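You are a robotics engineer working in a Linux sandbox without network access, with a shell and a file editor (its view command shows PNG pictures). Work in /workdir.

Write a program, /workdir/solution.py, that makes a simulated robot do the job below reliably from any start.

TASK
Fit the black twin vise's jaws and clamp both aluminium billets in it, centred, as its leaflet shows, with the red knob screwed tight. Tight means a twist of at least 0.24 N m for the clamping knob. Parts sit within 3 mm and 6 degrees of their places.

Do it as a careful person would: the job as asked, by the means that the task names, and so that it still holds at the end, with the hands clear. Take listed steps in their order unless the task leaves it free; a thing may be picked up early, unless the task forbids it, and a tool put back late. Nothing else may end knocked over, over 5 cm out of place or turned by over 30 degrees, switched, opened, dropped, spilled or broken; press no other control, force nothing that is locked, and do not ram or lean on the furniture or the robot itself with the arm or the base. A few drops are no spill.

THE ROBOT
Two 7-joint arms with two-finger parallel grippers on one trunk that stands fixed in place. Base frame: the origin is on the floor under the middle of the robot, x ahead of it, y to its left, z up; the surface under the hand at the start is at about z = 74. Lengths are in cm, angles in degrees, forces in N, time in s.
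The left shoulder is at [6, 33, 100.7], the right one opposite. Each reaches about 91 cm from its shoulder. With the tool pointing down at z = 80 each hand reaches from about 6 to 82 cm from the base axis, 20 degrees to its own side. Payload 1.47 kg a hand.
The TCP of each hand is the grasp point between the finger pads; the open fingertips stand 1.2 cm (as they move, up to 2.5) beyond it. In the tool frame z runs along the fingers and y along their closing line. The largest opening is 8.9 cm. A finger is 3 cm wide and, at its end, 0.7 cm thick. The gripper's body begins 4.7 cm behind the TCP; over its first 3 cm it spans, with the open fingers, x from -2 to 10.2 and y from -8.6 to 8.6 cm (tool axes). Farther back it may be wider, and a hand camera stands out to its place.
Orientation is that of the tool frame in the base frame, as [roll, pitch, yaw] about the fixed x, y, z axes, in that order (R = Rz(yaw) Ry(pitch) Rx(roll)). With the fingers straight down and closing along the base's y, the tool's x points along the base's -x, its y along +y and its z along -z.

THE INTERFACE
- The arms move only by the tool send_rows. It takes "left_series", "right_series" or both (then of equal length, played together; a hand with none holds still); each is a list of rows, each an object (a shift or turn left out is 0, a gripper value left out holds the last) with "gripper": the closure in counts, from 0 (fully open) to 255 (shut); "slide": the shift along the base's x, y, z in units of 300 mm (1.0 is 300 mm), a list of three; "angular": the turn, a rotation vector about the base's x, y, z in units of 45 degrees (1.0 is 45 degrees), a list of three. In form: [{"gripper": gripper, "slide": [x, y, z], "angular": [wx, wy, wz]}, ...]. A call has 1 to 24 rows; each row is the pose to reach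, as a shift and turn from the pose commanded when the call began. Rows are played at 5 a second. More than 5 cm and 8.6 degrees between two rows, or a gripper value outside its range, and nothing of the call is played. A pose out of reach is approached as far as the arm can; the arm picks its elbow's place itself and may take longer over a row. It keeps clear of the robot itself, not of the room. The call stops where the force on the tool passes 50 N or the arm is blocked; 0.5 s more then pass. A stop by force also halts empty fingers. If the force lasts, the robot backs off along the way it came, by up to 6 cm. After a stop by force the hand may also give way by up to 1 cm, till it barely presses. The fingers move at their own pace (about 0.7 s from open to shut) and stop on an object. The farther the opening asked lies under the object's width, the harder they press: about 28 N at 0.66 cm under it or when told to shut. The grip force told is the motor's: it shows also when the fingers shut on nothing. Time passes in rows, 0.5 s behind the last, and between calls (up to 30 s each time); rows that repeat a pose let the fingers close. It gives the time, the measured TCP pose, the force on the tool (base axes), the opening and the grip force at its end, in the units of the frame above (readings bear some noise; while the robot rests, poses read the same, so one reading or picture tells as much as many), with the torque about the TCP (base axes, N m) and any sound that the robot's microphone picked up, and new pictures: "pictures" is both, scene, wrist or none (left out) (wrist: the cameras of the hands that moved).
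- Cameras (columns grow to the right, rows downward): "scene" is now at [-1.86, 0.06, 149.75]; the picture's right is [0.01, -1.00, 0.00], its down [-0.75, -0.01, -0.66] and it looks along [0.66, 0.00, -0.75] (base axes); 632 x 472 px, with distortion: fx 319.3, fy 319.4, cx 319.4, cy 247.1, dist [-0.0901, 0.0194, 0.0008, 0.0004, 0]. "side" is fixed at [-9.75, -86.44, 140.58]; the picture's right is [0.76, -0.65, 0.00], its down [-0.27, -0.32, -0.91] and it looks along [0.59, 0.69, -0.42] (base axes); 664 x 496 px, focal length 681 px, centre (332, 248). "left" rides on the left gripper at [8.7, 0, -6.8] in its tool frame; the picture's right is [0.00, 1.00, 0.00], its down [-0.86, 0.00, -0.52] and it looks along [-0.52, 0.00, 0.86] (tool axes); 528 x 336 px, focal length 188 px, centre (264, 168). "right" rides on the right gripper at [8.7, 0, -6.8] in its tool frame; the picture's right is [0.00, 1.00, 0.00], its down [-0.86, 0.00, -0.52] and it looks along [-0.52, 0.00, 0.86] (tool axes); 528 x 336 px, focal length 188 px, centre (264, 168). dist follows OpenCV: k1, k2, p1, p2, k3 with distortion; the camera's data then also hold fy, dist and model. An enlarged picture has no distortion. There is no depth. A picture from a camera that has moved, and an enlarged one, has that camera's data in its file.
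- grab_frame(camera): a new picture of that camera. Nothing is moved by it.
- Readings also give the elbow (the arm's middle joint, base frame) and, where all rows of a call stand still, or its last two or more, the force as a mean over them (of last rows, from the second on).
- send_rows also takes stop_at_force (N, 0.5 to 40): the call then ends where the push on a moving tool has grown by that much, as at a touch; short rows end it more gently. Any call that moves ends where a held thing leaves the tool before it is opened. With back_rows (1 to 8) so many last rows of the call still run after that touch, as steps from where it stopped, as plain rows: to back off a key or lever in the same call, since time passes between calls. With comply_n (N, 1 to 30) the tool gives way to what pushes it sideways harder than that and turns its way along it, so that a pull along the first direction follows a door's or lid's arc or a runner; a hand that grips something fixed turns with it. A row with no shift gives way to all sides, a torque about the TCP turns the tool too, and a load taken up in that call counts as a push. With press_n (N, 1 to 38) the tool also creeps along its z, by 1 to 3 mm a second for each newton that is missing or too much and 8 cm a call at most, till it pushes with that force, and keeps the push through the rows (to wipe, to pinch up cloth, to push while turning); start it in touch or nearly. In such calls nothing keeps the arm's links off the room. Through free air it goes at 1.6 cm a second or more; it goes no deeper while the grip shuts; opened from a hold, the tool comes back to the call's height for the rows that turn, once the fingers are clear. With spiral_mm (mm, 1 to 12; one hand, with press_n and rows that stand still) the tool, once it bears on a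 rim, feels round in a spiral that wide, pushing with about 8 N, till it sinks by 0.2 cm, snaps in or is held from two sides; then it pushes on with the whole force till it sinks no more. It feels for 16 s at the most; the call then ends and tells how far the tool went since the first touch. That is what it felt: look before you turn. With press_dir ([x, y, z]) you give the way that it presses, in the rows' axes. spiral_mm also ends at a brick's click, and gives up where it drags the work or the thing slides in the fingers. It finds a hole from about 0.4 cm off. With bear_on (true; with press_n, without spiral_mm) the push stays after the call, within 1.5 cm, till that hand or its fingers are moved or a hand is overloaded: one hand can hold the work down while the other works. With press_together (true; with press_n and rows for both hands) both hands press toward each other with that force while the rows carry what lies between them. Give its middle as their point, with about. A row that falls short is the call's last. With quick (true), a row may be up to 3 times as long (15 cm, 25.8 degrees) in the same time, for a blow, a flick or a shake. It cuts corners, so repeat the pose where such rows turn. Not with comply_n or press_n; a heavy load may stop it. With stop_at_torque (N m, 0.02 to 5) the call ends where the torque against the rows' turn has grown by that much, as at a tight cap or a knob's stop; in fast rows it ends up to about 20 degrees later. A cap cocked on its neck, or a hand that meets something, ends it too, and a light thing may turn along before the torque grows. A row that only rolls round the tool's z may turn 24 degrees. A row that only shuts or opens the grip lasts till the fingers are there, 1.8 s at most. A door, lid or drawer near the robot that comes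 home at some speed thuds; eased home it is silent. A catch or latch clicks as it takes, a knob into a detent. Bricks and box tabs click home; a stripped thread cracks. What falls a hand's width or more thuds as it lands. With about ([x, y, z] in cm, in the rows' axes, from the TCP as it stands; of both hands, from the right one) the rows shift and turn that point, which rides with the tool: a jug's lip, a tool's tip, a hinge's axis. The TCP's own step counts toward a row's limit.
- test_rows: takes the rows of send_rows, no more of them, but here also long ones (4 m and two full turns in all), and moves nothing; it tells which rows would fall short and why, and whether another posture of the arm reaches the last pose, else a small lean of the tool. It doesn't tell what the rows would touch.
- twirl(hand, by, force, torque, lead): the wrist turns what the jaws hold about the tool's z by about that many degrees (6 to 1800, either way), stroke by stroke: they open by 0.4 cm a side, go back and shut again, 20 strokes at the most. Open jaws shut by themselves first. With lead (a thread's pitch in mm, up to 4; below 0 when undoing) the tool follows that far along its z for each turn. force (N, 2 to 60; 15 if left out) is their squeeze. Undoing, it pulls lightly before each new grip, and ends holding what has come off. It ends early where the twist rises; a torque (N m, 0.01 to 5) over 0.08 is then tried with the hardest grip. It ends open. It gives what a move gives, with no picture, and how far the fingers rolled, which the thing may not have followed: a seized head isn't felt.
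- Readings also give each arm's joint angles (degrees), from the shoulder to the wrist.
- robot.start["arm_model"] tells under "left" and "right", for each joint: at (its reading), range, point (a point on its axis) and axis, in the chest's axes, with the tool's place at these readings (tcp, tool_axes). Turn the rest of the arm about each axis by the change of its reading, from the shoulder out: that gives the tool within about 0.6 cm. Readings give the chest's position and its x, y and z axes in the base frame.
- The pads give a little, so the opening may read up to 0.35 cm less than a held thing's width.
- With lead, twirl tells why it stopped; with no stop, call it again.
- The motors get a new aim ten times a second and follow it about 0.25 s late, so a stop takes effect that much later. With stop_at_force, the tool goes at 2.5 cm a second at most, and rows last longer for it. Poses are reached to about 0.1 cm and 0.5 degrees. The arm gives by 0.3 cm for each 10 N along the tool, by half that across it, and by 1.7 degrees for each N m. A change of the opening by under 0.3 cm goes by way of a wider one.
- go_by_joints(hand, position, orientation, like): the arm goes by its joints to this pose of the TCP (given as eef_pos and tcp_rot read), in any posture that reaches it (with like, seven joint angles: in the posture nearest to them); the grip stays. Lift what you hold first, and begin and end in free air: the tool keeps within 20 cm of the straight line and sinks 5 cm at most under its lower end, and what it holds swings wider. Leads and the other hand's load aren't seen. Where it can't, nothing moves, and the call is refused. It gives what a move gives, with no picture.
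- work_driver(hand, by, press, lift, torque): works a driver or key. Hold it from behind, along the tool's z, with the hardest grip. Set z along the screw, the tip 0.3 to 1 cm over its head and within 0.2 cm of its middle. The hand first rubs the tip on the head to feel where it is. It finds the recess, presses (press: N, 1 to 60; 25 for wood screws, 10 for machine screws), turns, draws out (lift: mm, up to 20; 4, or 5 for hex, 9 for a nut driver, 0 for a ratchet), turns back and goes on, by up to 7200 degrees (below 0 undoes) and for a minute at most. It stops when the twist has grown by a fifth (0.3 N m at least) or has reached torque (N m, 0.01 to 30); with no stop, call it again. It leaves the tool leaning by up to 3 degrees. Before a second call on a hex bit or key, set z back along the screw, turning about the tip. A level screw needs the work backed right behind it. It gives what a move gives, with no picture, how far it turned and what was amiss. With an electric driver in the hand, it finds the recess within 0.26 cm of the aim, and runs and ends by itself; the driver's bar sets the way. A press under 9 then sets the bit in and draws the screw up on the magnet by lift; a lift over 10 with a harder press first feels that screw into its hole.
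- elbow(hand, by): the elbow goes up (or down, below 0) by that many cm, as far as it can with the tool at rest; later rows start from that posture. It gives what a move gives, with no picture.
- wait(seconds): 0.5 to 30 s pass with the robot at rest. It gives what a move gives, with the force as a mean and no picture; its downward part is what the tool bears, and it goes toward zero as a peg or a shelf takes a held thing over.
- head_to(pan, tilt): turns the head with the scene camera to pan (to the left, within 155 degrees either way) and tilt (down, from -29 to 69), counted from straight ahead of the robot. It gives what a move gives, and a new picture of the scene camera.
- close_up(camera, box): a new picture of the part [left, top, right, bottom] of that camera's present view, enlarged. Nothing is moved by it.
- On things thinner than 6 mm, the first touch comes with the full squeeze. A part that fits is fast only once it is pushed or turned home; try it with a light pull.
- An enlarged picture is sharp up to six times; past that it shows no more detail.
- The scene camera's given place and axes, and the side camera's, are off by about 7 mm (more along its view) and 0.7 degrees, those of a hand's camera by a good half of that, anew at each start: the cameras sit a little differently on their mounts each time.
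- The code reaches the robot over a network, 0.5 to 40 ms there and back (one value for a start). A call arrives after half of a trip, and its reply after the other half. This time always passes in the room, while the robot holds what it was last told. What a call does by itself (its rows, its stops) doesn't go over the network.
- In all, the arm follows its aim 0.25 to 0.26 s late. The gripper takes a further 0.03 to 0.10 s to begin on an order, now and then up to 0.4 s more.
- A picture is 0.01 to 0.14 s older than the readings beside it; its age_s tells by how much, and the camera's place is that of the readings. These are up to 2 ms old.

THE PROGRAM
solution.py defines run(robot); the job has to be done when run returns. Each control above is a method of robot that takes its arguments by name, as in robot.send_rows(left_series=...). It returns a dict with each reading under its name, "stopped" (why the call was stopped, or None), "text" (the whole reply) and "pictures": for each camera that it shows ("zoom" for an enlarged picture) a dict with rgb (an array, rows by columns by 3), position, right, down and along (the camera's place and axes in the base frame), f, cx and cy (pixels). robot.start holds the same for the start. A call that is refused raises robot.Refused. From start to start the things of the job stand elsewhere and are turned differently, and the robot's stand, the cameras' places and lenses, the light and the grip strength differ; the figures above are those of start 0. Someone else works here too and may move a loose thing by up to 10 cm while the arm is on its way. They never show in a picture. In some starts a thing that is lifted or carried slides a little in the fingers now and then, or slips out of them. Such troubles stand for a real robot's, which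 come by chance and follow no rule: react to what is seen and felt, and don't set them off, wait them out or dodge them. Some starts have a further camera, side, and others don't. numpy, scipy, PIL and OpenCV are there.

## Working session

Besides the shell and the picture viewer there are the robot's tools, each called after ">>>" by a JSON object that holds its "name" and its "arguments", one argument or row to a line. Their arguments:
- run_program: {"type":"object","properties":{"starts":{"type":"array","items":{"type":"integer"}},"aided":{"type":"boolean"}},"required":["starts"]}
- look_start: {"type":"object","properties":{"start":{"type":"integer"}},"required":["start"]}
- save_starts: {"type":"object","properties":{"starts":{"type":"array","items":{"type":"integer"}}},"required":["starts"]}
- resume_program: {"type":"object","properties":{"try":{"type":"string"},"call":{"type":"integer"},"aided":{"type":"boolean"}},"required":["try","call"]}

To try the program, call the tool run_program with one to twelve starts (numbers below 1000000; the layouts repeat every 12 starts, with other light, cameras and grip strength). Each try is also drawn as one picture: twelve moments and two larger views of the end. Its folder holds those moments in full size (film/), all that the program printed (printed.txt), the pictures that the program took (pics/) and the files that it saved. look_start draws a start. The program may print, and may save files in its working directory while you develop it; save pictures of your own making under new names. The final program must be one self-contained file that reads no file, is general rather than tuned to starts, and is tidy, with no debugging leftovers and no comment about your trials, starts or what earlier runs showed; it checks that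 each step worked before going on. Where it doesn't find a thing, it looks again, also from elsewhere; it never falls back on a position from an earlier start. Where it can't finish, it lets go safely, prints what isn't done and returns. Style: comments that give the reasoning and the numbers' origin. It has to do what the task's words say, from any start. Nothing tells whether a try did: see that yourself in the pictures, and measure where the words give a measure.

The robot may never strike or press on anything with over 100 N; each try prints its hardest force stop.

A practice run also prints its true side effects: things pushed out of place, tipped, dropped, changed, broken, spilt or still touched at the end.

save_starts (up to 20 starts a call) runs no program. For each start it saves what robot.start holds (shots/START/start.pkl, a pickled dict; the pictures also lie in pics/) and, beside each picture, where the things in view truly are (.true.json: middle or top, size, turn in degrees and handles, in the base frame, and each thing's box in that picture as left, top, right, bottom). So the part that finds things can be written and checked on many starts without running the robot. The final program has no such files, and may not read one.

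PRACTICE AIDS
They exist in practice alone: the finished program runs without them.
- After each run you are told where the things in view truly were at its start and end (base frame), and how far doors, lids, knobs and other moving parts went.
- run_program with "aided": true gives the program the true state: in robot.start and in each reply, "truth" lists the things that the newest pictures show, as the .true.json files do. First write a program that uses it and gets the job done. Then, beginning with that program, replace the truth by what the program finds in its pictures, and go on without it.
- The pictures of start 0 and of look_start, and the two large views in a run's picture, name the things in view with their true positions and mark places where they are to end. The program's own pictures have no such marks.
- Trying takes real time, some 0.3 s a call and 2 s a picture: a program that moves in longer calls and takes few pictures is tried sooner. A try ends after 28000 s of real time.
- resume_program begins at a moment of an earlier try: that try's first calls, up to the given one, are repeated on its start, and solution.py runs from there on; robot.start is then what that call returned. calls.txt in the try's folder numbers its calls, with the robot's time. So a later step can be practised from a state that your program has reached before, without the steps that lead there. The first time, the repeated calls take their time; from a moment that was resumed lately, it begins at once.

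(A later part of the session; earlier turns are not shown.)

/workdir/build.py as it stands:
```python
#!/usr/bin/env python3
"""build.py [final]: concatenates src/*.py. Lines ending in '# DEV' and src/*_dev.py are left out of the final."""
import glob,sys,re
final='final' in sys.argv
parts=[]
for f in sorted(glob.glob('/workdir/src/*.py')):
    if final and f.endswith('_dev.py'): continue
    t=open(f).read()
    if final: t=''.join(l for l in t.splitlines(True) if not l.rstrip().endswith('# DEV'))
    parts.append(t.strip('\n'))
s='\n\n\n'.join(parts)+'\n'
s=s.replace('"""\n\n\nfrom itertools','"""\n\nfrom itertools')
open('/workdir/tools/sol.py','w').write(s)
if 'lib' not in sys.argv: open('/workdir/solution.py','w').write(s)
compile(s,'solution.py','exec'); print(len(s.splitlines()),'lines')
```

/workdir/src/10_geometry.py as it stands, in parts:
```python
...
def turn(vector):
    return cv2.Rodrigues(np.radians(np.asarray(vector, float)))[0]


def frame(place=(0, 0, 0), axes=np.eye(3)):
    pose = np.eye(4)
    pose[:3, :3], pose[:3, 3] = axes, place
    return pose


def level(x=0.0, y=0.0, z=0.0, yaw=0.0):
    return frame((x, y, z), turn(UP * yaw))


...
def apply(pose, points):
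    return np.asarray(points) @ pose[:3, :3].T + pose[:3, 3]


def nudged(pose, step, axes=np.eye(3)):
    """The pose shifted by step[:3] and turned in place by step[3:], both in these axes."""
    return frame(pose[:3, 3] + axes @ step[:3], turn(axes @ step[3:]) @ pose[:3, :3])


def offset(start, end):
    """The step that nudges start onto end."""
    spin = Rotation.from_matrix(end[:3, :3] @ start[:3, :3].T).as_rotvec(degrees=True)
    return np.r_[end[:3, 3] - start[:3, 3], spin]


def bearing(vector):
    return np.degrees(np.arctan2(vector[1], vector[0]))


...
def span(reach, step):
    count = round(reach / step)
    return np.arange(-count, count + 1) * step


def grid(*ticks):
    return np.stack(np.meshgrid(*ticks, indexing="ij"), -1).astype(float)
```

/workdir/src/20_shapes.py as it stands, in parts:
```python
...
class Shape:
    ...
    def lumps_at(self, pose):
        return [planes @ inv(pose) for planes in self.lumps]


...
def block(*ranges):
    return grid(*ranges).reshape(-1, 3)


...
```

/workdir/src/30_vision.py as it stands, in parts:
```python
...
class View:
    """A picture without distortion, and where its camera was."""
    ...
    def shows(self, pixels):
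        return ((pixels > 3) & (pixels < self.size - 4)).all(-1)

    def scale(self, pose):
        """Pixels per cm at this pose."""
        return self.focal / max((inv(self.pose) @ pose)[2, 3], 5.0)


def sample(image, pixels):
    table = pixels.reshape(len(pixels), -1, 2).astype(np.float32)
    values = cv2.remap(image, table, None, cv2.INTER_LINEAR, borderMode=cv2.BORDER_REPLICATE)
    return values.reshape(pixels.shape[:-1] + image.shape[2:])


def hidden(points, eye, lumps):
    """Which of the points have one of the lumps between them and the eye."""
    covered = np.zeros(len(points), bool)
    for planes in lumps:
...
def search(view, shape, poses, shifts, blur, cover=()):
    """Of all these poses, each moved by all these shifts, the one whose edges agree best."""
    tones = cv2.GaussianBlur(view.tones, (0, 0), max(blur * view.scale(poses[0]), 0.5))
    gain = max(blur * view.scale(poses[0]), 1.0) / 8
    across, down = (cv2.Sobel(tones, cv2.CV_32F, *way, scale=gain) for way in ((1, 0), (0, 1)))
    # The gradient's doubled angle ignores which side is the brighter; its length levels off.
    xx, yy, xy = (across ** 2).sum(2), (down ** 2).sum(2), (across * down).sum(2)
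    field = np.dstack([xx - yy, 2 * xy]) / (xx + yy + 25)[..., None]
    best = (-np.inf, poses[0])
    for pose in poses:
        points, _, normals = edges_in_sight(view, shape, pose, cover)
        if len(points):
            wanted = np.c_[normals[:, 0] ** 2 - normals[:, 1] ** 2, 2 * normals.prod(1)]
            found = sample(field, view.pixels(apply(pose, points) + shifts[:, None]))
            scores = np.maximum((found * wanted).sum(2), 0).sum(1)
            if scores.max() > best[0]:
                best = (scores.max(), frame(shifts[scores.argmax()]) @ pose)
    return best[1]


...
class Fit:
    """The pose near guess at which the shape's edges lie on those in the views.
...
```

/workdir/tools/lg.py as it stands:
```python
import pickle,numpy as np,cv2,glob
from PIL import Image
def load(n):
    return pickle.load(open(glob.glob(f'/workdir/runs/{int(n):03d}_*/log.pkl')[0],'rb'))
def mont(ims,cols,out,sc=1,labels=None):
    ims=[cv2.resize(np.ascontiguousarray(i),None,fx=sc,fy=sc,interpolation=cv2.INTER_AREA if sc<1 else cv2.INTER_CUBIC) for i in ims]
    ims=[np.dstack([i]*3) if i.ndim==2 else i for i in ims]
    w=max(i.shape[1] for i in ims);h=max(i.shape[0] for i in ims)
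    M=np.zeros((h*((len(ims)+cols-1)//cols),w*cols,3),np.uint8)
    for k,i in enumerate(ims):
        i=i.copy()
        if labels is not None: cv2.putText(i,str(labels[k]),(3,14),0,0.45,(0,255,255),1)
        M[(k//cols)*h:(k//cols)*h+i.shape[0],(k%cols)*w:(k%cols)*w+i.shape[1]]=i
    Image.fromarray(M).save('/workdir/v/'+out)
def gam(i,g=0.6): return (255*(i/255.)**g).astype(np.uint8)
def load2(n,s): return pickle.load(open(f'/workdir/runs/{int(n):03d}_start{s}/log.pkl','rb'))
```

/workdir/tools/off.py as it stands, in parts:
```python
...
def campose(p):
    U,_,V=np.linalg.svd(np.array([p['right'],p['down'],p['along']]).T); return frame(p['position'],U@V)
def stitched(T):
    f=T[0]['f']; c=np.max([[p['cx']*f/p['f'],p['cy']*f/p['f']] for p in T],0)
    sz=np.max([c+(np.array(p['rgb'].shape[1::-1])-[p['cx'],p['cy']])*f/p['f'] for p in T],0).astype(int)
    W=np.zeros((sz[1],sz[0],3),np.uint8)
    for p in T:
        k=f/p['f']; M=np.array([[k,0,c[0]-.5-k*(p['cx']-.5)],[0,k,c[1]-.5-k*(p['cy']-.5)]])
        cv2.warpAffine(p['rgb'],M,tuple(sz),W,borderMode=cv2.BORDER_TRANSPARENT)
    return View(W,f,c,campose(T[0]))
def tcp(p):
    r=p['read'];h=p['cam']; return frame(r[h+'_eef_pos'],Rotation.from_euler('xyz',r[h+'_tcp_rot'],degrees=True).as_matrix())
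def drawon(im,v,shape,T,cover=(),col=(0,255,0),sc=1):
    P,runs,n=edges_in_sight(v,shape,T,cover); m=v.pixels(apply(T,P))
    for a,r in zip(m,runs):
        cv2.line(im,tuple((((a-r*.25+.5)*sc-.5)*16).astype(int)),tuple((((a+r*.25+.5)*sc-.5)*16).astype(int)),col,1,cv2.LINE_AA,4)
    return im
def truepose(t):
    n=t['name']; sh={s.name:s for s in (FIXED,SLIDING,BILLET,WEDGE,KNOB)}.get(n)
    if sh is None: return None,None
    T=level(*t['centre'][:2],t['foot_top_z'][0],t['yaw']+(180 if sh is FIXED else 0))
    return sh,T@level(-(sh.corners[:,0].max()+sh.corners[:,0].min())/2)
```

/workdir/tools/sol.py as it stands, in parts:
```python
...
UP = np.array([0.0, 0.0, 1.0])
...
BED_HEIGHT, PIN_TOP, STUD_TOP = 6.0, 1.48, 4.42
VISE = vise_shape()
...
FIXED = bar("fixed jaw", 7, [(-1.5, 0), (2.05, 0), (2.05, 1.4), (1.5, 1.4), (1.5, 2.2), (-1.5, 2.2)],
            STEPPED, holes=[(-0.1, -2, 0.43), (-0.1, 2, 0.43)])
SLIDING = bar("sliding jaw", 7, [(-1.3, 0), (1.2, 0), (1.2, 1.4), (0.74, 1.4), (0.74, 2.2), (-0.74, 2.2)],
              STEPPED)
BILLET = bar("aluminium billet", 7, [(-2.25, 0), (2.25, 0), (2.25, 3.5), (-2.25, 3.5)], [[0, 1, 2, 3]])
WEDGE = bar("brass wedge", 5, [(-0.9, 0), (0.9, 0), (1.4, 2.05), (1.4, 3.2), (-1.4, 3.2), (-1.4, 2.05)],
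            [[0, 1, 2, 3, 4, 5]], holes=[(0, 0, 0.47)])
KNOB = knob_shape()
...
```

```bash
cd /workdir/src && cat > 40_finding.py <<'EOF'
# ---------------------------------------------------------------------------
# Finding things in the head's view
# ---------------------------------------------------------------------------

TABLE_Z = 74.0                 # as the task gives it, until the vise has been measured
WORK_X, WORK_Y = (36, 100), (-52, 52)  # the part of the table that the hands reach

# What a part's upper faces look like beside the vise's bed, which takes out the light and the camera's
# cast: logarithms of brightness, of green over red and of blue over red.
LOOKS = {FIXED: (0.25, -0.08, -0.19), SLIDING: (0.9, -0.02, -0.09), BILLET: (1.25, -0.02, -0.12),
         WEDGE: (0.7, -0.24, -1.07), KNOB: (0.35, -1.09, -1.28)}


def work_area(z, step):
    return grid(np.arange(*WORK_X, step), np.arange(*WORK_Y, step), [z])[:, :, 0]


def colours(view, points):
    logs = np.log(sample(cv2.blur(view.rgb, (3, 3)), view.pixels(points)) + np.float32(4))
    return np.stack([logs.mean(-1), logs[..., 1] - logs[..., 0], logs[..., 2] - logs[..., 0]], -1)


def bed_colour(view, vise):
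    return np.median(colours(view, apply(vise, block(span(10, 0.5), span(3.5, 0.5), [0]))), 0)


def likeness(shades, shape):
    """0 to 1. Brightness has the widest margin: metal changes with the angle that it is seen at."""
    margin = np.array([0.3, 0.08, 0.12]) + 0.12 * np.abs(LOOKS[shape]) * [0, 1, 1]
    return np.exp(-0.5 * (((shades - LOOKS[shape]) / margin) ** 2).sum(-1))


def patches(image, cells, size, count):
    """Level poses at which a patch of this size stands out in the image laid over the cells."""
    step = cells[1, 0, 0] - cells[0, 0, 0]
    around = grid(*[span(max(size) / 2 + 2.5, step)] * 2, [0])[:, :, 0]
    yaws, answers = np.arange(0, 180, 10), []
    for yaw in yaws:
        beyond = (np.abs((around @ turn(UP * yaw))[..., :2]) - np.array(size) / 2).max(-1)
        inner, rim = beyond < 0, (beyond > 0) & (beyond < 1.2)
        answers.append(cv2.filter2D(image.astype(np.float32), -1, inner / inner.sum() - 0.8 * rim / rim.sum()))
    best, way = np.max(answers, 0), np.argmax(answers, 0)
    peaks = np.argwhere((best == ndimage.maximum_filter(best, round(3 / step))) & (best > 0.15))
    peaks = sorted(map(tuple, peaks), key=lambda cell: -best[cell])
    return [level(*cells[cell], yaws[way[cell]]) for cell in peaks[:count]]


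def find_vise(view):
    """The vise is the large thing that is much darker than the table; None if no such thing fits."""
    cells = work_area(TABLE_Z + BED_HEIGHT, 0.5)
    light, seen = colours(view, cells)[..., 0], view.shows(view.pixels(cells))
    fits = []
    for guess in patches(seen & (light < np.median(light[seen]) - 0.5), cells, (23, 13), 3):
        pose = search(view, VISE, [guess @ level(yaw=yaw) for yaw in span(15, 3)],
                      block(span(6, 0.25), span(6, 0.25), [0]), 0.12)
        fits.append(Fit([view], VISE, pose, (2, 2, 1, 0.7, 0.7, 5), 0.4))
    return max((fit for fit in fits if fit.share > 0.6), key=lambda fit: fit.support, default=None)


def top_of(shape):
    """The half sizes of a part's top, and its height."""
    height = shape.corners[:, 2].max()
    return shape.corners[shape.corners[:, 2] > height - 0.01].max(0)


def find_parts(view, shape, bed, table, cover):
    """What may be such a part standing on the table, each with its merit from 0 to 1."""
    x, y, height = top_of(shape)
    cells = work_area(table + height, 0.25)
    alike = likeness(colours(view, cells) - bed, shape) * view.shows(view.pixels(cells))
    top = block(span(0.6, 0.2) * x, span(0.8, 0.1) * y, [height])
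    found = []
    for guess in patches(alike, cells, (2 * x, 2 * y), 8):
        fits = []
        for flip in (0, 180) if shape in (FIXED, SLIDING) else (0,):
            poses = [guess @ level(z=-height, yaw=flip + yaw) for yaw in span(12, 4)]
            pose = search(view, shape, poses, block(span(1, 0.1), span(1, 0.1), [0]), 0.06, cover)
            fits.append(Fit([view], shape, pose, ON_TABLE, 0.2, cover))
        fit = max(fits, key=lambda fit: fit.support)
        fit.others = [round(other.support) for other in fits]  # DEV
        spots = apply(fit.pose, top)
        spots = spots[~hidden(spots, view.pose[:3, 3], cover)]
        if len(spots) > len(top) / 4:
            fit.merit = fit.share * likeness(colours(view, spots) - bed, shape).mean()
            found.append(fit)
    return found


ON_TABLE = (1, 1, 0.02, 0.2, 0.2, 15)
EOF
python3 - <<'EOF'
import re
p='/workdir/src/30_vision.py'; s=open(p).read()
s=s.replace('''        return self.focal / max((inv(self.pose) @ pose)[2, 3], 5.0)
''','''        return self.focal / max((inv(self.pose) @ pose)[2, 3], 5.0)

    def box(self, points, margin):
        """The corners of the part of the picture that holds the points, at least 40 pixels across."""
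        pixels = self.pixels(points)
        low = np.clip(pixels.min(0) - margin, 0, self.size - 40).astype(int)
        return low, np.clip(pixels.max(0) + margin, low + 40, self.size).astype(int)

    def cut(self, points, margin):
        low, high = self.box(points, margin)
        return View(self.rgb[low[1]:high[1], low[0]:high[0]], self.focal, self.centre + 0.5 - low, self.pose)
''')
s=s.replace('''    tones = cv2.GaussianBlur(view.tones, (0, 0), max(blur * view.scale(poses[0]), 0.5))
    gain = max(blur * view.scale(poses[0]), 1.0) / 8
''','''    scale = view.scale(poses[0])
    view = view.cut(np.concatenate([apply(pose, shape.corners) for pose in poses]),
                    10 + 1.5 * scale * np.abs(shifts).max())
    tones = cv2.GaussianBlur(view.tones, (0, 0), max(blur * scale, 0.5))
    gain = max(blur * scale, 1.0) / 8
''')
open(p,'w').write(s)
EOF
cd /workdir && python3 build.py lib && cat > tools/t9.py <<'EOF'
from off import *
import time
V0=level(68,-3,80,90)
for s in range(12):
    L=load2(7,s); v=stitched([p for p in L if p['tag']=='tile'])
    t0=time.time()
    F=find_vise(v)
    if F.pose[1,0]<0: F.pose=F.pose@level(yaw=180)
    v.pose=V0@inv(F.pose)@v.pose
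    bed=bed_colour(v,V0); cover=VISE.lumps_at(V0)
    tr=[truepose(t) for t in L[0]['truth']]
    print(s,'%.2f'%F.share,'%.1fs'%(time.time()-t0))
    for sh in LOOKS:
        o=[]
        for f in sorted(find_parts(v,sh,bed,74,cover),key=lambda f:-f.merit)[:4 if sh in(FIXED,SLIDING,BILLET) else 2]:
            d=min((offset(T,f.pose) for k,T in tr if k is sh),key=lambda d:norm(d[:2]))
            if sh in(BILLET,WEDGE): d[5]=(d[5]+90)%180-90
            o.append(('[%.2f %.2f %s e%.1f %.0f]'%(f.merit,f.share,f.others,norm(d[:2]),d[5])) if norm(d[:2])<1.5 else 'x%.2f,%.2f(%.0f,%.0f)'%(f.merit,f.share,*f.pose[:2,3]))
        print('   ',sh.name[:3],' '.join(o))
    print('   %.1fs'%(time.time()-t0))
EOF
cd tools && python3 t9.py
```

```text
428 lines
0 0.89 1.1s
    fix [0.76 0.86 [57, 72] e0.0 -0] [0.74 0.85 [71, 51] e0.1 0] x0.28,0.49(95,-21) x0.25,0.45(95,-18)
    sli [0.78 0.82 [56, 33] e0.0 0] [0.77 0.83 [32, 57] e0.1 -0] x0.36,0.45(66,29) x0.35,0.42(63,32)
    alu [0.83 0.85 [53] e0.0 0] [0.75 0.80 [50] e0.1 0] x0.32,0.37(99,-28) x0.29,0.34(86,32)
    bra [0.80 0.93 [52] e0.0 -1] x0.30,0.41(95,7)
    cla [0.61 0.74 [36] e0.1 164] x0.07,0.27(94,-4)
   2.7s
1 0.86 1.1s
    fix [0.74 0.84 [41, 71] e0.0 0] [0.73 0.84 [70, 45] e0.1 0] x0.24,0.47(98,-21) x0.23,0.42(97,-17)
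    sli [0.82 0.85 [29, 59] e0.0 -0] [0.77 0.79 [57, 33] e0.1 -0] x0.29,0.50(66,39) x0.25,0.31(63,32)
    alu [0.80 0.81 [41] e0.0 -0] [0.77 0.79 [50] e0.1 0] x0.35,0.40(101,12) x0.28,0.32(100,41)
    bra [0.74 0.82 [53] e0.1 1] x0.32,0.41(98,8)
    cla [0.62 0.72 [36] e0.1 134] x0.08,0.24(97,-2)
   2.7s
2 0.90 0.9s
    fix [0.76 0.86 [50, 71] e0.1 -0] [0.70 0.80 [75, 47] e0.0 0] x0.27,0.45(93,-16) x0.27,0.49(94,-22)
    sli [0.79 0.80 [31, 55] e0.1 0] [0.77 0.78 [55, 33] e0.1 0] x0.36,0.42(76,29) x0.36,0.43(66,29)
    alu [0.88 0.88 [53] e0.0 0] [0.82 0.86 [36] e0.1 -0] x0.29,0.36(94,10) x0.28,0.33(100,40)
    bra [0.78 0.88 [47] e0.1 0] x0.33,0.43(97,6)
    cla [0.59 0.69 [34] e0.1 -176] x0.10,0.31(95,-4)
   2.5s
3 0.88 1.0s
    fix [0.76 0.87 [73, 45] e0.0 0] [0.74 0.85 [46, 71] e0.1 0] x0.28,0.55(93,-20) x0.23,0.44(94,-16)
    sli [0.87 0.93 [55, 67] e0.1 -0] [0.79 0.81 [56, 32] e0.1 -0] x0.37,0.46(66,29) x0.32,0.55(66,39)
    alu [0.83 0.84 [53] e0.1 0] [0.82 0.84 [53] e0.1 -0] x0.31,0.36(86,32) x0.31,0.36(93,12)
    bra [0.81 0.91 [58] e0.1 0] x0.34,0.45(97,9)
    cla [0.63 0.73 [36] e0.2 -177] x0.10,0.31(95,-2)
   2.7s
4 0.88 0.9s
    fix [0.80 0.92 [78, 58] e0.1 0] [0.68 0.78 [49, 73] e0.1 -0] x0.32,0.54(95,-13) x0.25,0.45(95,-9)
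    sli [0.72 0.77 [53, 34] e0.1 -0] [0.52 0.58 [47, 47] e0.2 180] x0.35,0.46(63,32) x0.32,0.45(66,29)
    alu [0.75 0.81 [51] e0.1 0] [0.71 0.80 [50] e0.2 -0] x0.39,0.47(99,-20) x0.31,0.34(86,32)
    bra [0.82 0.95 [53] e0.1 0] x0.32,0.44(98,16)
    cla [0.58 0.69 [34] e0.1 175] x0.09,0.31(96,5)
   2.6s
5 0.88 1.1s
    fix [0.77 0.91 [76, 50] e0.0 -0] [0.67 0.77 [44, 72] e0.1 -0] x0.31,0.54(96,-14) x0.22,0.44(96,-11)
    sli [0.86 0.92 [48, 75] e0.0 0] [0.81 0.82 [56, 31] e0.0 -0] x0.30,0.50(66,39) x0.27,0.29(75,36)
    alu [0.84 0.86 [50] e0.1 -0] [0.83 0.85 [54] e0.1 -0] x0.27,0.36(92,18) x0.25,0.32(100,41)
    bra [0.80 0.90 [57] e0.1 0] x0.33,0.43(96,14)
    cla [0.64 0.74 [36] e0.1 144] x0.09,0.25(95,3)
   2.8s
6 0.88 1.1s
    fix [0.75 0.85 [71, 50] e0.0 -0] [0.62 0.71 [50, 59] e0.0 1] x0.29,0.53(95,-16) x0.22,0.45(94,-12)
    sli [0.86 0.87 [42, 52] e0.0 -0] [0.57 0.58 [47, 48] e0.1 -180] x0.34,0.39(63,32) x0.32,0.52(66,39)
    alu [0.83 0.84 [48] e0.1 0] [0.77 0.81 [51] e0.1 -1] x0.27,0.36(92,16) x0.24,0.31(100,41)
    bra [0.78 0.88 [47] e0.0 0] x0.32,0.41(96,13)
    cla [0.61 0.72 [34] e0.1 164] x0.11,0.28(95,2)
   3.0s
7 0.87 1.2s
    fix [0.72 0.85 [49, 75] e0.1 -0] [0.70 0.81 [78, 50] e0.1 -0] x0.29,0.51(97,-20) x0.23,0.45(96,-16)
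    sli [0.84 0.86 [59, 41] e0.1 0] [0.74 0.75 [53, 62] e0.1 -0] x0.34,0.42(66,29) x0.33,0.54(66,39)
    alu [0.85 0.87 [55] e0.1 0] [0.81 0.83 [40] e0.1 1] x0.32,0.38(100,13) x0.28,0.34(100,40)
    bra [0.73 0.83 [53] e0.1 1] x0.33,0.43(98,9)
    cla [0.64 0.75 [37] e0.1 147] x0.09,0.26(96,-2)
   2.9s
8 0.88 1.0s
    fix [0.73 0.82 [55, 68] e0.1 -1] [0.70 0.81 [76, 44] e0.1 -0] x0.31,0.55(92,-14) x0.26,0.53(94,-3)
    sli [0.80 0.82 [27, 57] e0.1 0] [0.67 0.70 [58, 29] e0.0 0] x0.34,0.43(66,29) x0.31,0.53(66,39)
    alu [0.83 0.84 [53] e0.1 1] [0.76 0.76 [48] e0.1 0] x0.31,0.42(95,24) x0.26,0.36(86,32)
    bra [0.81 0.89 [50] e0.1 1] x0.30,0.40(97,21)
    cla [0.67 0.79 [39] e0.2 156] x0.10,0.28(95,10)
   2.7s
9 0.90 1.1s
    fix [0.76 0.89 [74, 52] e0.0 0] [0.68 0.77 [56, 64] e0.0 0] x0.24,0.45(94,-21) x0.22,0.52(97,-28)
    sli [0.86 0.87 [60, 33] e0.1 -0] [0.81 0.82 [34, 58] e0.0 -0] x0.37,0.44(66,29) x0.35,0.42(76,29)
    alu [0.86 0.88 [55] e0.2 -1] [0.80 0.84 [53] e0.1 0] x0.34,0.44(92,8) x0.29,0.35(100,41)
    bra [0.76 0.85 [54] e0.0 1] x0.34,0.44(96,4)
    cla [0.62 0.73 [36] e0.2 -152] x0.08,0.28(95,-6)
   2.8s
10 0.85 1.1s
    fix [0.70 0.79 [46, 66] e0.0 -1] [0.66 0.76 [73, 46] e0.1 -0] x0.30,0.56(94,-18) x0.24,0.49(96,-20)
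    sli [0.80 0.81 [40, 48] e0.0 -0] [0.76 0.77 [53, 32] e0.0 -0] x0.32,0.39(66,29) x0.28,0.47(66,39)
    alu [0.87 0.87 [53] e0.1 -0] [0.75 0.79 [50] e0.1 0] x0.33,0.45(96,-24) x0.30,0.36(95,15)
    bra [0.72 0.81 [52] e0.1 1] x0.36,0.46(96,11)
    cla [0.64 0.74 [36] e0.2 154] x0.10,0.29(94,-0)
   2.8s
11 0.87 1.1s
    fix [0.78 0.88 [53, 74] e0.1 0] [0.66 0.75 [70, 37] e0.0 0] x0.25,0.49(92,-7) x0.23,0.48(90,-3)
    sli [0.83 0.84 [69, 31] e0.0 0] [0.69 0.75 [35, 61] e0.1 -0] x0.37,0.44(66,29) x0.33,0.38(63,32)
    alu [0.83 0.84 [48] e0.2 -0] [0.80 0.84 [43] e0.1 0] x0.26,0.33(100,38) x0.23,0.30(100,41)
    bra [0.80 0.91 [52] e0.0 -0] x0.32,0.44(92,22)
    cla [0.64 0.75 [37] e0.3 -150] x0.09,0.29(91,11)
   2.7s
```

```bash
cd /workdir/tools && cat > t10.py <<'EOF'
from off import *
V0=level(68,-3,80,90); ims=[]
for s,k in ((4,1),(6,4),(8,1),(10,1),(4,7),(7,7)):
    L=load2(7,s); v=stitched([p for p in L if p['tag']=='tile'])
    F=find_vise(v)
    if F.pose[1,0]<0: F.pose=F.pose@level(yaw=180)
    v.pose=V0@inv(F.pose)@v.pose
    sh,T=truepose(L[0]['truth'][k]); T=Fit([v],sh,T,ON_TABLE,.15).pose
    c=v.cut(apply(T,[[0,0,1.5]]),60)
    im=cv2.resize(gam(c.rgb,.8),None,fx=3,fy=3,interpolation=cv2.INTER_CUBIC); ims+=[im,drawon(im.copy(),c,sh,T,sc=3)]
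mont(ims,4,'a.png')
EOF
python3 t10.py
```

```text
(no output)
```

View /workdir/v/a.png

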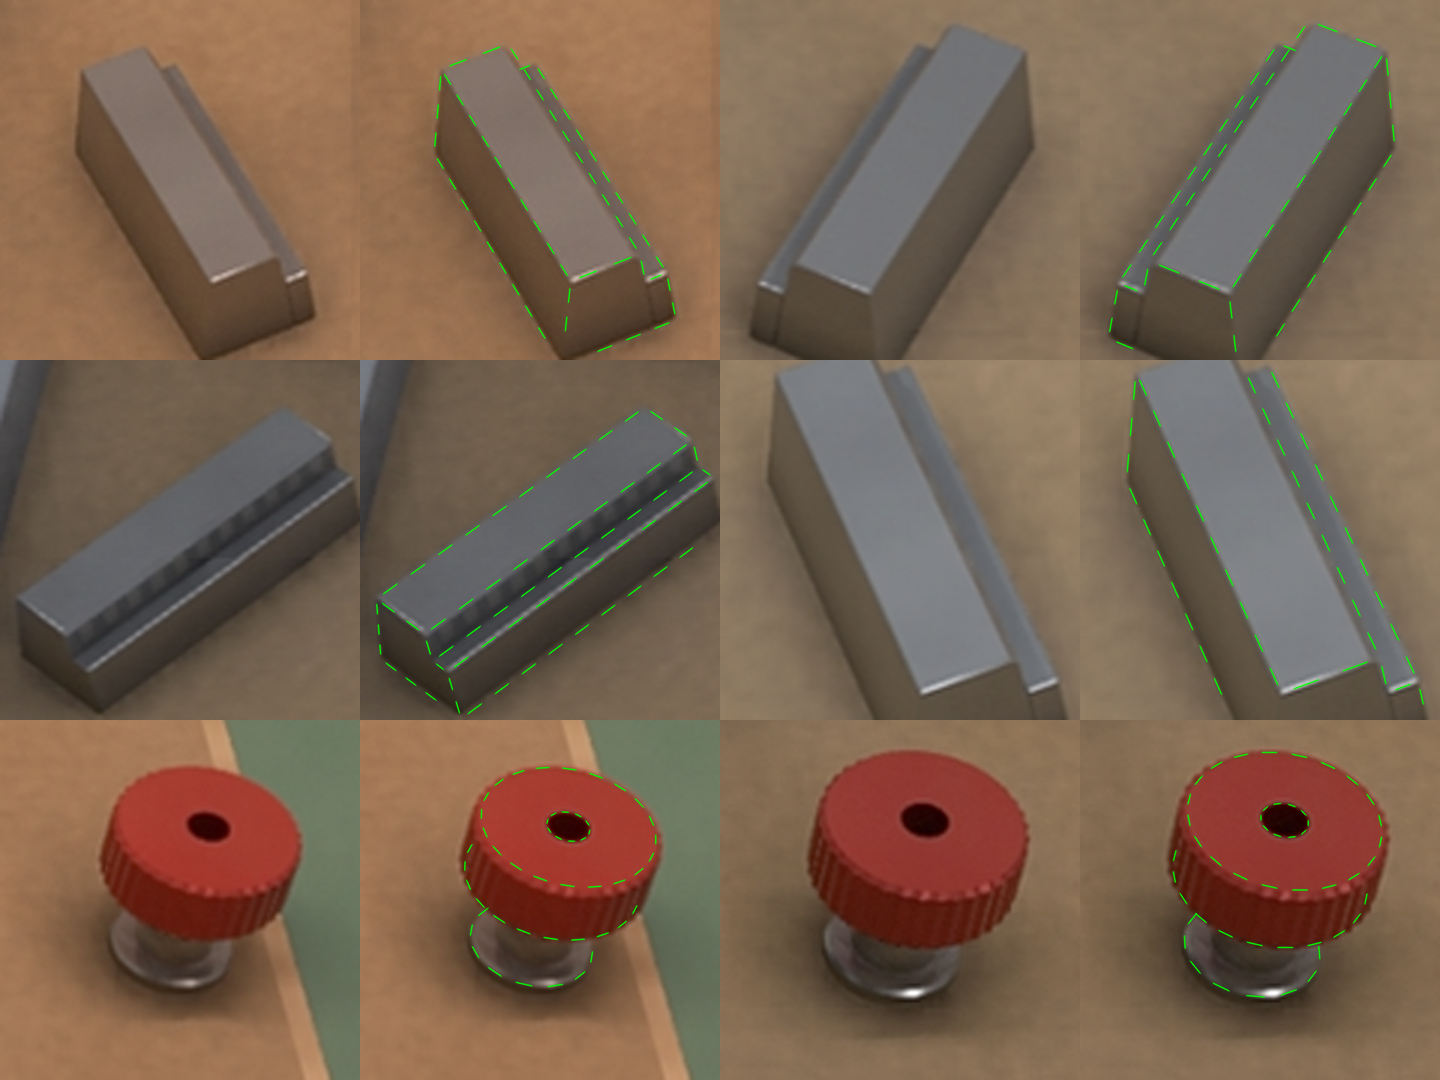

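```bash
cd /workdir/src && cat > 45_calibration.py <<'EOF'
# ---------------------------------------------------------------------------
# Calibration: the cameras sit a little off their given places
# ---------------------------------------------------------------------------

class Calibration:
    """The vise's pose and each camera's true seat, from sightings of the vise from several sides.

    A hand camera's carrier is the tool as it reads; the head camera's is its given pose.
    """

    MOUNT_PLAY = np.repeat([0.5, 0.5], 3)       # cm and degrees, from the task's figures
    CARRIER_PLAY = np.repeat([0.03, 0.08], 3)   # what the tool's readings miss of its pose

    def __init__(self, mounts):
        self.given, self.mounts = dict(mounts), dict(mounts)
        self.sightings, self.vise = [], None

    def add(self, camera, view, fit):
        lever = np.eye(6)
        carrier = view.pose @ inv(self.mounts[camera])
        lever[:3, 3:] = np.cross(np.eye(3), fit.pose[:3, 3] - carrier[:3, 3]).T * np.pi / 180
        spread = fit.spread + lever @ np.diag(self.CARRIER_PLAY ** 2) @ lever.T
        self.sightings.append((camera, carrier, inv(view.pose) @ fit.pose, inv(np.linalg.cholesky(spread))))

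        def unpack(numbers):
            steps = numbers[4:].reshape(-1, 6)
            return level(*numbers[:4]), {name: nudged(self.given[name], step)
                                         for name, step in zip(self.given, steps)}

        def misses(numbers):
            vise, mounts = unpack(numbers)
            return np.concatenate([weight @ offset(vise, base @ mounts[name] @ seen)
                                   for name, base, seen, weight in self.sightings]
                                  + list(numbers[4:].reshape(-1, 6) / self.MOUNT_PLAY))

        start = np.r_[fit.pose[:3, 3], bearing(fit.pose[:, 0]), np.zeros(6 * len(self.given))]
        answer = least_squares(misses, start, loss="soft_l1", f_scale=2)
        self.vise, self.mounts = unpack(answer.x)
        self.misses = np.abs(answer.fun[:6 * len(self.sightings)]).reshape(-1, 6).max(1)
EOF
cd /workdir && python3 build.py lib && cat > tools/t11.py <<'EOF'
from off import *
import time
V0=level(68,-3,80,90)
MOUNT=frame((8.65,0,-6.78),turn((0,-31.15,0))@turn((0,0,90)))
for s in range(12):
    L=load2(7,s); v=stitched([p for p in L if p['tag']=='tile'])
    C=Calibration(dict(scene=np.eye(4),left=MOUNT,right=MOUNT))
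    F=find_vise(v)
    if F.pose[1,0]<0: F.pose=F.pose@level(yaw=180)
    C.add('scene',v,F); t0=time.time(); sh=[]
    P=[p for p in L if p['tag']=='cal']
    for i in range(0,24,3):
        h=P[i]['cam']; vs=[View(p['rgb'],p['f'],(p['cx'],p['cy']),tcp(p)@C.mounts[h]) for p in P[i:i+3]]
        T=search(vs[0],VISE,[C.vise@level(z=z) for z in span(2,.5)],block(span(3,.15),span(3,.15),[0]),.1)
        F=Fit(vs,VISE,T,(1,1,1,1,1,2),.4)
        F=Fit(vs,VISE,F.pose,(1,1,1,2,2,2),.12)
        C.add(h,vs[0],F); sh.append(F.share)
        if i==9: half=offset(V0,C.vise)
    print(s,np.array(sh),C.misses.round(1),'%.1fs'%(time.time()-t0))
    print('   V',offset(V0,C.vise)[[0,1,2,5]].round(3),half[[0,1,2,5]],'L',offset(MOUNT,C.mounts['left']),'R',offset(MOUNT,C.mounts['right']))
print(np.sqrt(np.diag(F.spread)).round(3)*10)
EOF
cd tools && python3 t11.py
```

```text
469 lines
0 [0.79 0.76 0.78 0.83 0.85 0.86 0.83 0.87] [0.4 1.9 1.1 2.6 1.3 1.5 2.1 5.2 1.3] 2.3s
   V [ 0.02  0.02 -0.3  -0.14] [-0.   -0.   -0.18 -0.38] L [ 0.22 -0.25 -0.53  0.5  -0.17  0.07] R [ 0.07  0.22  0.09 -0.04  0.31 -0.05]
1 [0.84 0.82 0.84 0.86 0.84 0.87 0.84 0.85] [0.2 1.5 0.8 2.5 0.6 0.7 0.5 1.  1.3] 2.2s
   V [ 0.01  0.   -0.2   0.02] [-0.    0.   -0.16 -0.11] L [-0.14 -0.43 -0.08 -0.14 -0.17 -0.03] R [ 0.31 -0.1   0.02  0.11 -0.01  0.08]
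2 [0.79 0.74 0.75 0.8  0.8  0.82 0.81 0.82] [0.7 2.8 1.7 4.6 0.9 1.1 3.1 3.  1.3] 2.5s
   V [ 0.03  0.01 -0.28  0.21] [ 0.01 -0.   -0.25 -0.13] L [-0.32 -0.03  0.36  0.06  0.19  0.08] R [-0.11 -0.01  0.46 -0.59  0.19  0.03]
3 [0.83 0.8  0.84 0.84 0.78 0.81 0.78 0.79] [0.3 1.9 0.7 3.9 0.9 2.  4.1 1.4 0.7] 2.3s
   V [ 0.02  0.01 -0.18  0.15] [-0.    0.   -0.12 -0.07] L [-0.03  0.17 -0.42 -0.52  0.23 -0.2 ] R [-0.19 -0.34  0.2  -0.16 -0.29 -0.31]
4 [0.84 0.8  0.85 0.85 0.78 0.81 0.77 0.79] [0.4 2.1 1.9 6.  0.6 1.7 2.8 6.4 1.2] 2.3s
   V [-0.01  0.01 -0.09  0.13] [-0.06  0.04  0.15  0.12] L [ 0.07  0.37  0.24 -0.1   0.01  0.25] R [-0.23 -0.37 -0.35  0.12 -0.15 -0.14]
5 [0.84 0.82 0.82 0.86 0.84 0.85 0.83 0.85] [0.9 1.5 1.2 2.  0.5 1.1 2.2 1.8 0.6] 2.3s
   V [ 0.02  0.   -0.21  0.12] [-0.    0.02 -0.12 -0.03] L [ 0.48 -0.11 -0.48 -0.12  0.45 -0.09] R [-0.11 -0.08  1.01 -0.02  0.24  0.05]
6 [0.82 0.8  0.83 0.84 0.83 0.86 0.86 0.84] [0.4 1.8 1.3 3.2 0.9 0.7 1.9 1.1 0.7] 2.4s
   V [ 0.01  0.   -0.17  0.01] [ 0.01 -0.   -0.13 -0.1 ] L [-0.27  0.11  0.15 -0.19 -0.2  -0.12] R [-0.8  -0.12  0.63  0.37 -0.2  -0.18]
7 [0.78 0.73 0.75 0.79 0.81 0.81 0.77 0.79] [0.4 2.9 3.3 2.2 1.4 0.9 1.1 3.  1.1] 2.4s
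   V [-0.01  0.01 -0.04  0.02] [-0.04 -0.02 -0.03 -0.33] L [ 0.25 -0.04 -0.07 -0.09 -0.08  0.21] R [ 0.52  0.08 -0.85 -0.23 -0.01 -0.21]
8 [0.84 0.8  0.83 0.85 0.72 0.81 0.82 0.81] [1.  1.5 0.8 2.5 0.9 0.8 1.4 1.3 1.8] 2.3s
   V [ 0.    0.   -0.09 -0.06] [-0.   -0.01 -0.06 -0.21] L [ 0.28  0.06  0.22  0.16  0.34 -0.11] R [ 0.07  0.14 -0.18  0.17  0.14  0.33]
9 [0.81 0.78 0.79 0.82 0.8  0.82 0.8  0.81] [0.3 1.7 1.  2.8 1.  1.1 3.1 1.3 0.9] 2.4s
   V [ 0.02  0.01 -0.2   0.05] [ 0.01  0.   -0.17 -0.12] L [ 0.62  0.27 -0.7   0.06  0.18 -0.18] R [-0.32  0.37  0.71  0.09  0.25 -0.01]
10 [0.84 0.84 0.86 0.85 0.81 0.81 0.81 0.8 ] [1.  3.  0.6 2.2 2.1 1.  2.  3.9 0.9] 2.4s
   V [ 0.03 -0.   -0.11  0.06] [ 0.02 -0.01 -0.08 -0.01] L [-0.37  0.39  0.39  0.03 -0.02 -0.25] R [-0.27 -0.38 -0.15  0.01 -0.14  0.15]
11 [0.78 0.74 0.74 0.81 0.81 0.77 0.81 0.81] [0.3 2.3 0.7 2.  1.3 1.6 3.4 4.2 1.6] 2.4s
   V [ 0.03  0.02 -0.24  0.09] [-0.    0.   -0.19 -0.15] L [ 0.39 -0.13 -0.04  0.09  0.32 -0.09] R [ 0.15 -0.12 -0.16 -0.01  0.13 -0.09]
[0.06 0.09 0.14 0.83 1.33 0.51]
```

```bash
cd /workdir/tools && cat > t12.py <<'EOF'
from off import *
import time
V0=level(68,-3,80,90)
MOUNT=frame((8.65,0,-6.78),turn((0,-31.15,0))@turn((0,0,90)))
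R=[];Z=[];ims=[]
for s in range(12):
    L=load2(7,s)
    C=Calibration(dict(left=MOUNT,right=MOUNT)); C.vise=V0
    P=[p for p in L if p['tag']=='cal']
    for i in range(0,24,3):
        h=P[i]['cam']; vs=[View(p['rgb'],p['f'],(p['cx'],p['cy']),tcp(p)@C.mounts[h]) for p in P[i:i+3]]
        T=search(vs[0],VISE,[C.vise@level(z=z) for z in span(2,.5)],block(span(2,.15),span(2,.15),[0]),.1)
        F=Fit(vs,VISE,T,(1,1,1,1,1,2),.4)
        F=Fit(vs,VISE,F.pose,(1,1,1,2,2,2),.12)
        C.add(h,vs[0],F)
        if s==4 and i in(18,15):
            for v in vs[1:]: ims.append(drawon(cv2.resize(gam(v.rgb,.7),None,fx=1.5,fy=1.5),v,VISE,F.pose,sc=1.5))
    # solve with the true vise
    def res(x):
        m={'left':nudged(MOUNT,x[:6]),'right':nudged(MOUNT,x[6:])}
        return np.array([offset(V0,b@m[n]@seen) for n,b,seen,w in C.sightings])
    x=least_squares(lambda x:(res(x)/[.03,.03,.03,.15,.15,.1]).ravel(),np.zeros(12)).x
    R.append(res(x)); Z.append(offset(V0,C.vise))
np.set_printoptions(precision=3)
print(np.mean(R,0)); print(np.std(R,0)); print(np.mean(Z,0),np.std(Z,0))
mont(ims,2,'a.png')
EOF
python3 t12.py
```

```text
[[-0.005  0.005 -0.028 -0.262 -0.013 -0.112]
 [ 0.005  0.017  0.012 -0.159  0.049  0.032]
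 [-0.034  0.02   0.006 -0.089 -0.395 -0.02 ]
 [-0.017  0.005 -0.007  0.119  0.027  0.079]
 [-0.018 -0.014  0.015  0.077  0.091  0.101]
 [ 0.038 -0.005 -0.062 -0.324 -0.029 -0.099]
 [-0.045  0.011  0.018  0.157 -0.382  0.015]
 [-0.005 -0.021  0.011  0.13   0.058  0.027]]
[[0.018 0.027 0.025 0.07  0.047 0.072]
 [0.02  0.023 0.035 0.087 0.069 0.068]
 [0.013 0.013 0.019 0.094 0.152 0.057]
 [0.022 0.014 0.03  0.063 0.06  0.056]
 [0.018 0.019 0.023 0.073 0.1   0.057]
 [0.027 0.028 0.041 0.165 0.125 0.074]
 [0.026 0.031 0.046 0.151 0.224 0.066]
 [0.025 0.019 0.024 0.075 0.055 0.049]]
[ 0.018  0.01  -0.193  0.     0.     0.087] [0.013 0.008 0.064 0.    0.    0.107]
```

View /workdir/v/a.png

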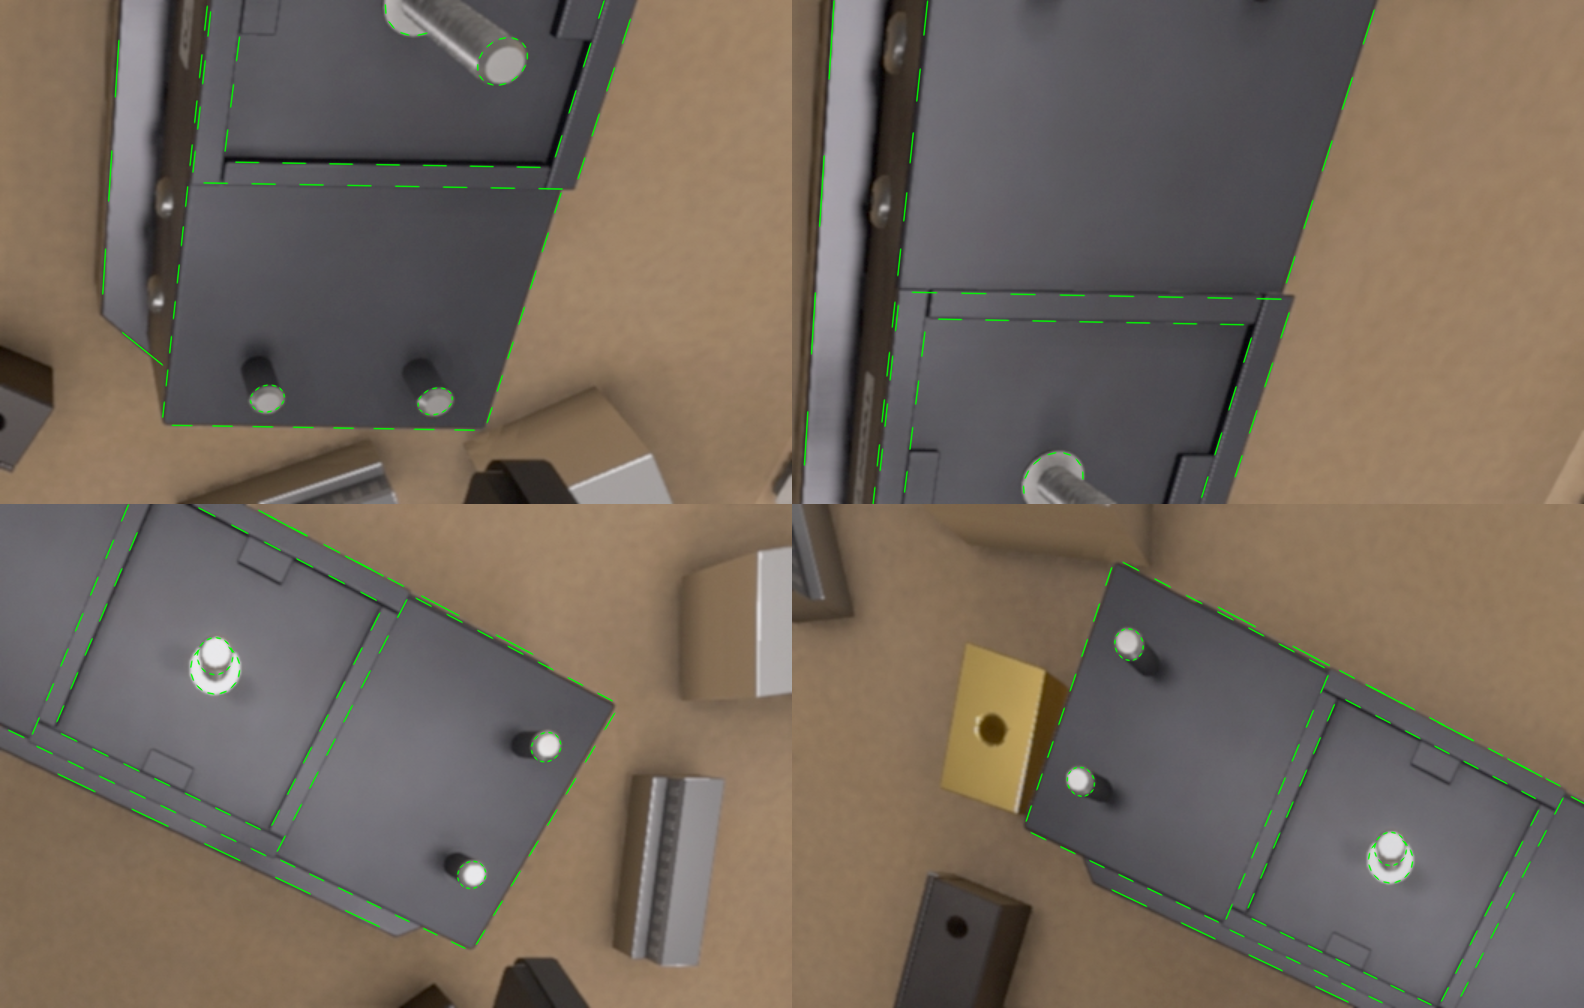

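```bash
cd /workdir && python3 - <<'EOF'
p='/workdir/src/45_calibration.py'; s=open(p).read()
s=s.replace('''    CARRIER_PLAY = np.repeat([0.03, 0.08], 3)   # what the tool's readings miss of its pose
''','''    CARRIER_PLAY = np.repeat([0.02, 0.06], 3)   # what the tool's readings miss of its pose
    EDGE_PLAY = np.array([0.01, 0.01, 0.03, 0.4, 0.4, 0.08])  # bevels and glints shift the edges
''')
s=s.replace("spread = fit.spread + lever","spread = fit.spread + np.diag(self.EDGE_PLAY ** 2) + lever")
open(p,'w').write(s)
EOF
python3 build.py lib && cd tools && python3 t12.py | tail -1
```

```text
470 lines
[ 0.012  0.006 -0.152  0.     0.     0.054] [0.014 0.008 0.064 0.    0.    0.143]
```

```bash
cd /workdir/tools && cat > t13.py <<'EOF'
from off import *
import pickle
L=load(4)
print([(i,p['cam'],p['tag']) for i,p in enumerate(L)])
st=pickle.load(open('/workdir/shots/0/start.pkl','rb'))
print(st['arm_model']['right'])
print(st.keys())
EOF
python3 t13.py; cat t6.py; cat ../runs/004_start0/calls.txt | cut -c1-150 | head -20
```

```text
[(0, 'right', 'fingers'), (1, 'side', 'gripper'), (2, 'side', 'gripper'), (3, 'right', 'fingers'), (4, 'side', 'gripper'), (5, 'side', 'gripper'), (6, 'right', 'fingers'), (7, 'side', 'gripper'), (8, 'side', 'gripper'), (9, 'right', 'fingers'), (10, 'side', 'gripper'), (11, 'side', 'gripper'), (12, 'right', 'fingers'), (13, 'side', 'gripper'), (14, 'side', 'gripper'), (15, 'right', 'fingers'), (16, 'side', 'gripper'), (17, 'side', 'gripper'), (18, 'side', 'gripper'), (19, 'side', 'gripper'), (20, 'side', 'gripper'), (21, 'side', 'gripper'), (22, 'side', 'gripper'), (23, 'side', 'gripper'), (24, 'right', 'vise'), (25, 'right', 'vise'), (26, 'right', 'vise'), (27, 'right', 'vise'), (28, 'right', 'vise'), (29, 'right', 'vise'), (30, 'right',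 'vise'), (31, 'right', 'vise'), (32, 'right', 'vise'), (33, 'right', 'vise'), (34, 'right', 'vise'), (35, 'right', 'vise'), (36, 'right', 'vise'), (37, 'right', 'vise'), (38, 'right', 'vise'), (39, 'right', 'vise'), (40, 'right', 'vise'), (41, 'right', 'vise'), (42, 'right', 'vise'), (43, 'right', 'vise'), (44, 'right', 'vise'), (45, 'right', 'vise'), (46, 'right', 'vise'), (47, 'right', 'vise')]
{'at': [58.48, -21.33, -19.82, 115.16, -7.11, 85.05, -139.46], 'range': [[-175.0, 175.0], [-116.0, 118.0], [-175.0, 175.0], [-3.0, 181.0], [-175.0, 175.0], [-95.0, 178.0], [-175.0, 175.0]], 'point': [[6.0, -33.0, 0.0], [6.0, -33.0, 0.0], [0.43, -42.08, 27.29], [4.35, -39.09, 29.09], [31.41, -17.21, 33.8], [31.41, -17.21, 33.8], [37.19, -12.27, 24.1]], 'axis': [[0.0, 0.0, 1.0], [-0.8524, 0.5229, 0.0], [-0.1902, -0.31, 0.9315], [-0.6368, 0.7611, 0.1233], [0.7571, 0.6475, -0.0863], [-0.65, 0.76, -0.0001], [0.0001, -0.0001, -1.0]], 'slides': [False, False, False, False, False, False, False], 'tcp': [37.19, -12.27, 9.12], 'tool_axes': [[-1.0, 0.0, 0.0], [0.0, 1.0, -0.0001], [0.0001, -0.0001, -1.0]]}
dict_keys(['stopped', 'text', 't', 'left_eef_pos', 'left_tcp_rot', 'left_wrist_force', 'left_torque', 'left_finger_gap', 'left_gripper_force', 'left_joint angles', 'left_elbow', 'right_eef_pos', 'right_tcp_rot', 'right_wrist_force', 'right_torque', 'right_finger_gap', 'right_gripper_force', 'right_joint angles', 'right_elbow', 'chest position', 'chest axes', 'head pan, tilt', 'pictures', 'arm_model'])
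import sys; sys.path.insert(0,'/workdir/dev')
from core0 import *; from lg import *
L=load(4); ims=[]
for i,ax in ((23,1),(21,0),(19,1)):
    p=L[i]; v=View(p); T=frame(p['read']['right_eef_pos'],Rot.from_euler('xyz',p['read']['right_tcp_rot'],degrees=True).as_matrix())
    a,z=np.meshgrid(np.arange(-11,12,.04),np.arange(-20,4,.04)); P=np.zeros(a.shape+(3,)); P[...,ax]=a; P[...,2]=z
    im=gam(cv2.remap(v.rgb,v.px(apply(inv(v.T)@T,P)).astype(np.float32),None,cv2.INTER_CUBIC),.5)
    im[::25,::5]=[255,0,0]; im[::5,::25]=[255,0,0]; im[500]=[0,0,255]; im[:,275]=[0,0,255]
    ims.append(im)
mont(ims,3,'a.png')
1 5.5 s send_rows
2 8.0 s send_rows
3 9.4 s send_rows
4 10.2 s send_rows
5 10.2 s grab_frame
6 10.2 s grab_frame
7 10.2 s close_up
8 11.1 s send_rows
9 11.1 s grab_frame
10 11.1 s grab_frame
11 11.1 s close_up
12 12.0 s send_rows
13 12.0 s grab_frame
14 12.1 s grab_frame
15 12.1 s close_up
16 13.2 s send_rows
17 13.2 s grab_frame
18 13.2 s grab_frame
19 13.2 s close_up
20 14.3 s send_rows
```

```bash
cd /workdir/tools && cat > t13.py <<'EOF'
from off import *
L=load(4); ims=[]
for i in (2,5,8,11,19,21,23):
    p=L[i]; r=p['read']; T=frame(r['right_eef_pos'],Rotation.from_euler('xyz',r['right_tcp_rot'],degrees=True).as_matrix())
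    v=View(p['rgb'],p['f'],(p['cx'],p['cy']),campose(p)); e=inv(T)@v.pose[:,3]; ax=1 if abs(e[0])>abs(e[1]) else 0
    print(i,r['right_finger_gap'],e)
    a,z=np.meshgrid(np.arange(-11,12,.045),np.arange(-18,4,.045)); P=np.zeros(a.shape+(3,)); P[...,ax]=a; P[...,2]=z
    im=gam(sample(v.rgb,v.pixels(apply(T,P))),.5)
    for k in range(-10,12,2): im[::4,int((k+11)/.045)]=[255,0,0] if k else [0,0,255]
    for k in range(-18,4,2): im[int((k+18)/.045),::4]=[255,0,0] if k else [0,0,255]
    ims.append(im)
mont([ims[i] for i in (0,1,3,4,5,6)],3,'a.png')
EOF
python3 t13.py
```

```text
2 8.87 [ 54.79 -71.28 -48.69   1.  ]
5 7.19 [ 54.78 -71.28 -48.69   1.  ]
8 5.43 [ 54.79 -71.28 -48.69   1.  ]
11 3.67 [ 54.79 -71.28 -48.69   1.  ]
19 8.89 [-90.16   4.11 -48.33   1.  ]
21 8.89 [  3.71  89.77 -48.76   1.  ]
23 8.89 [ 90.07  -4.13 -48.18   1.  ]
```

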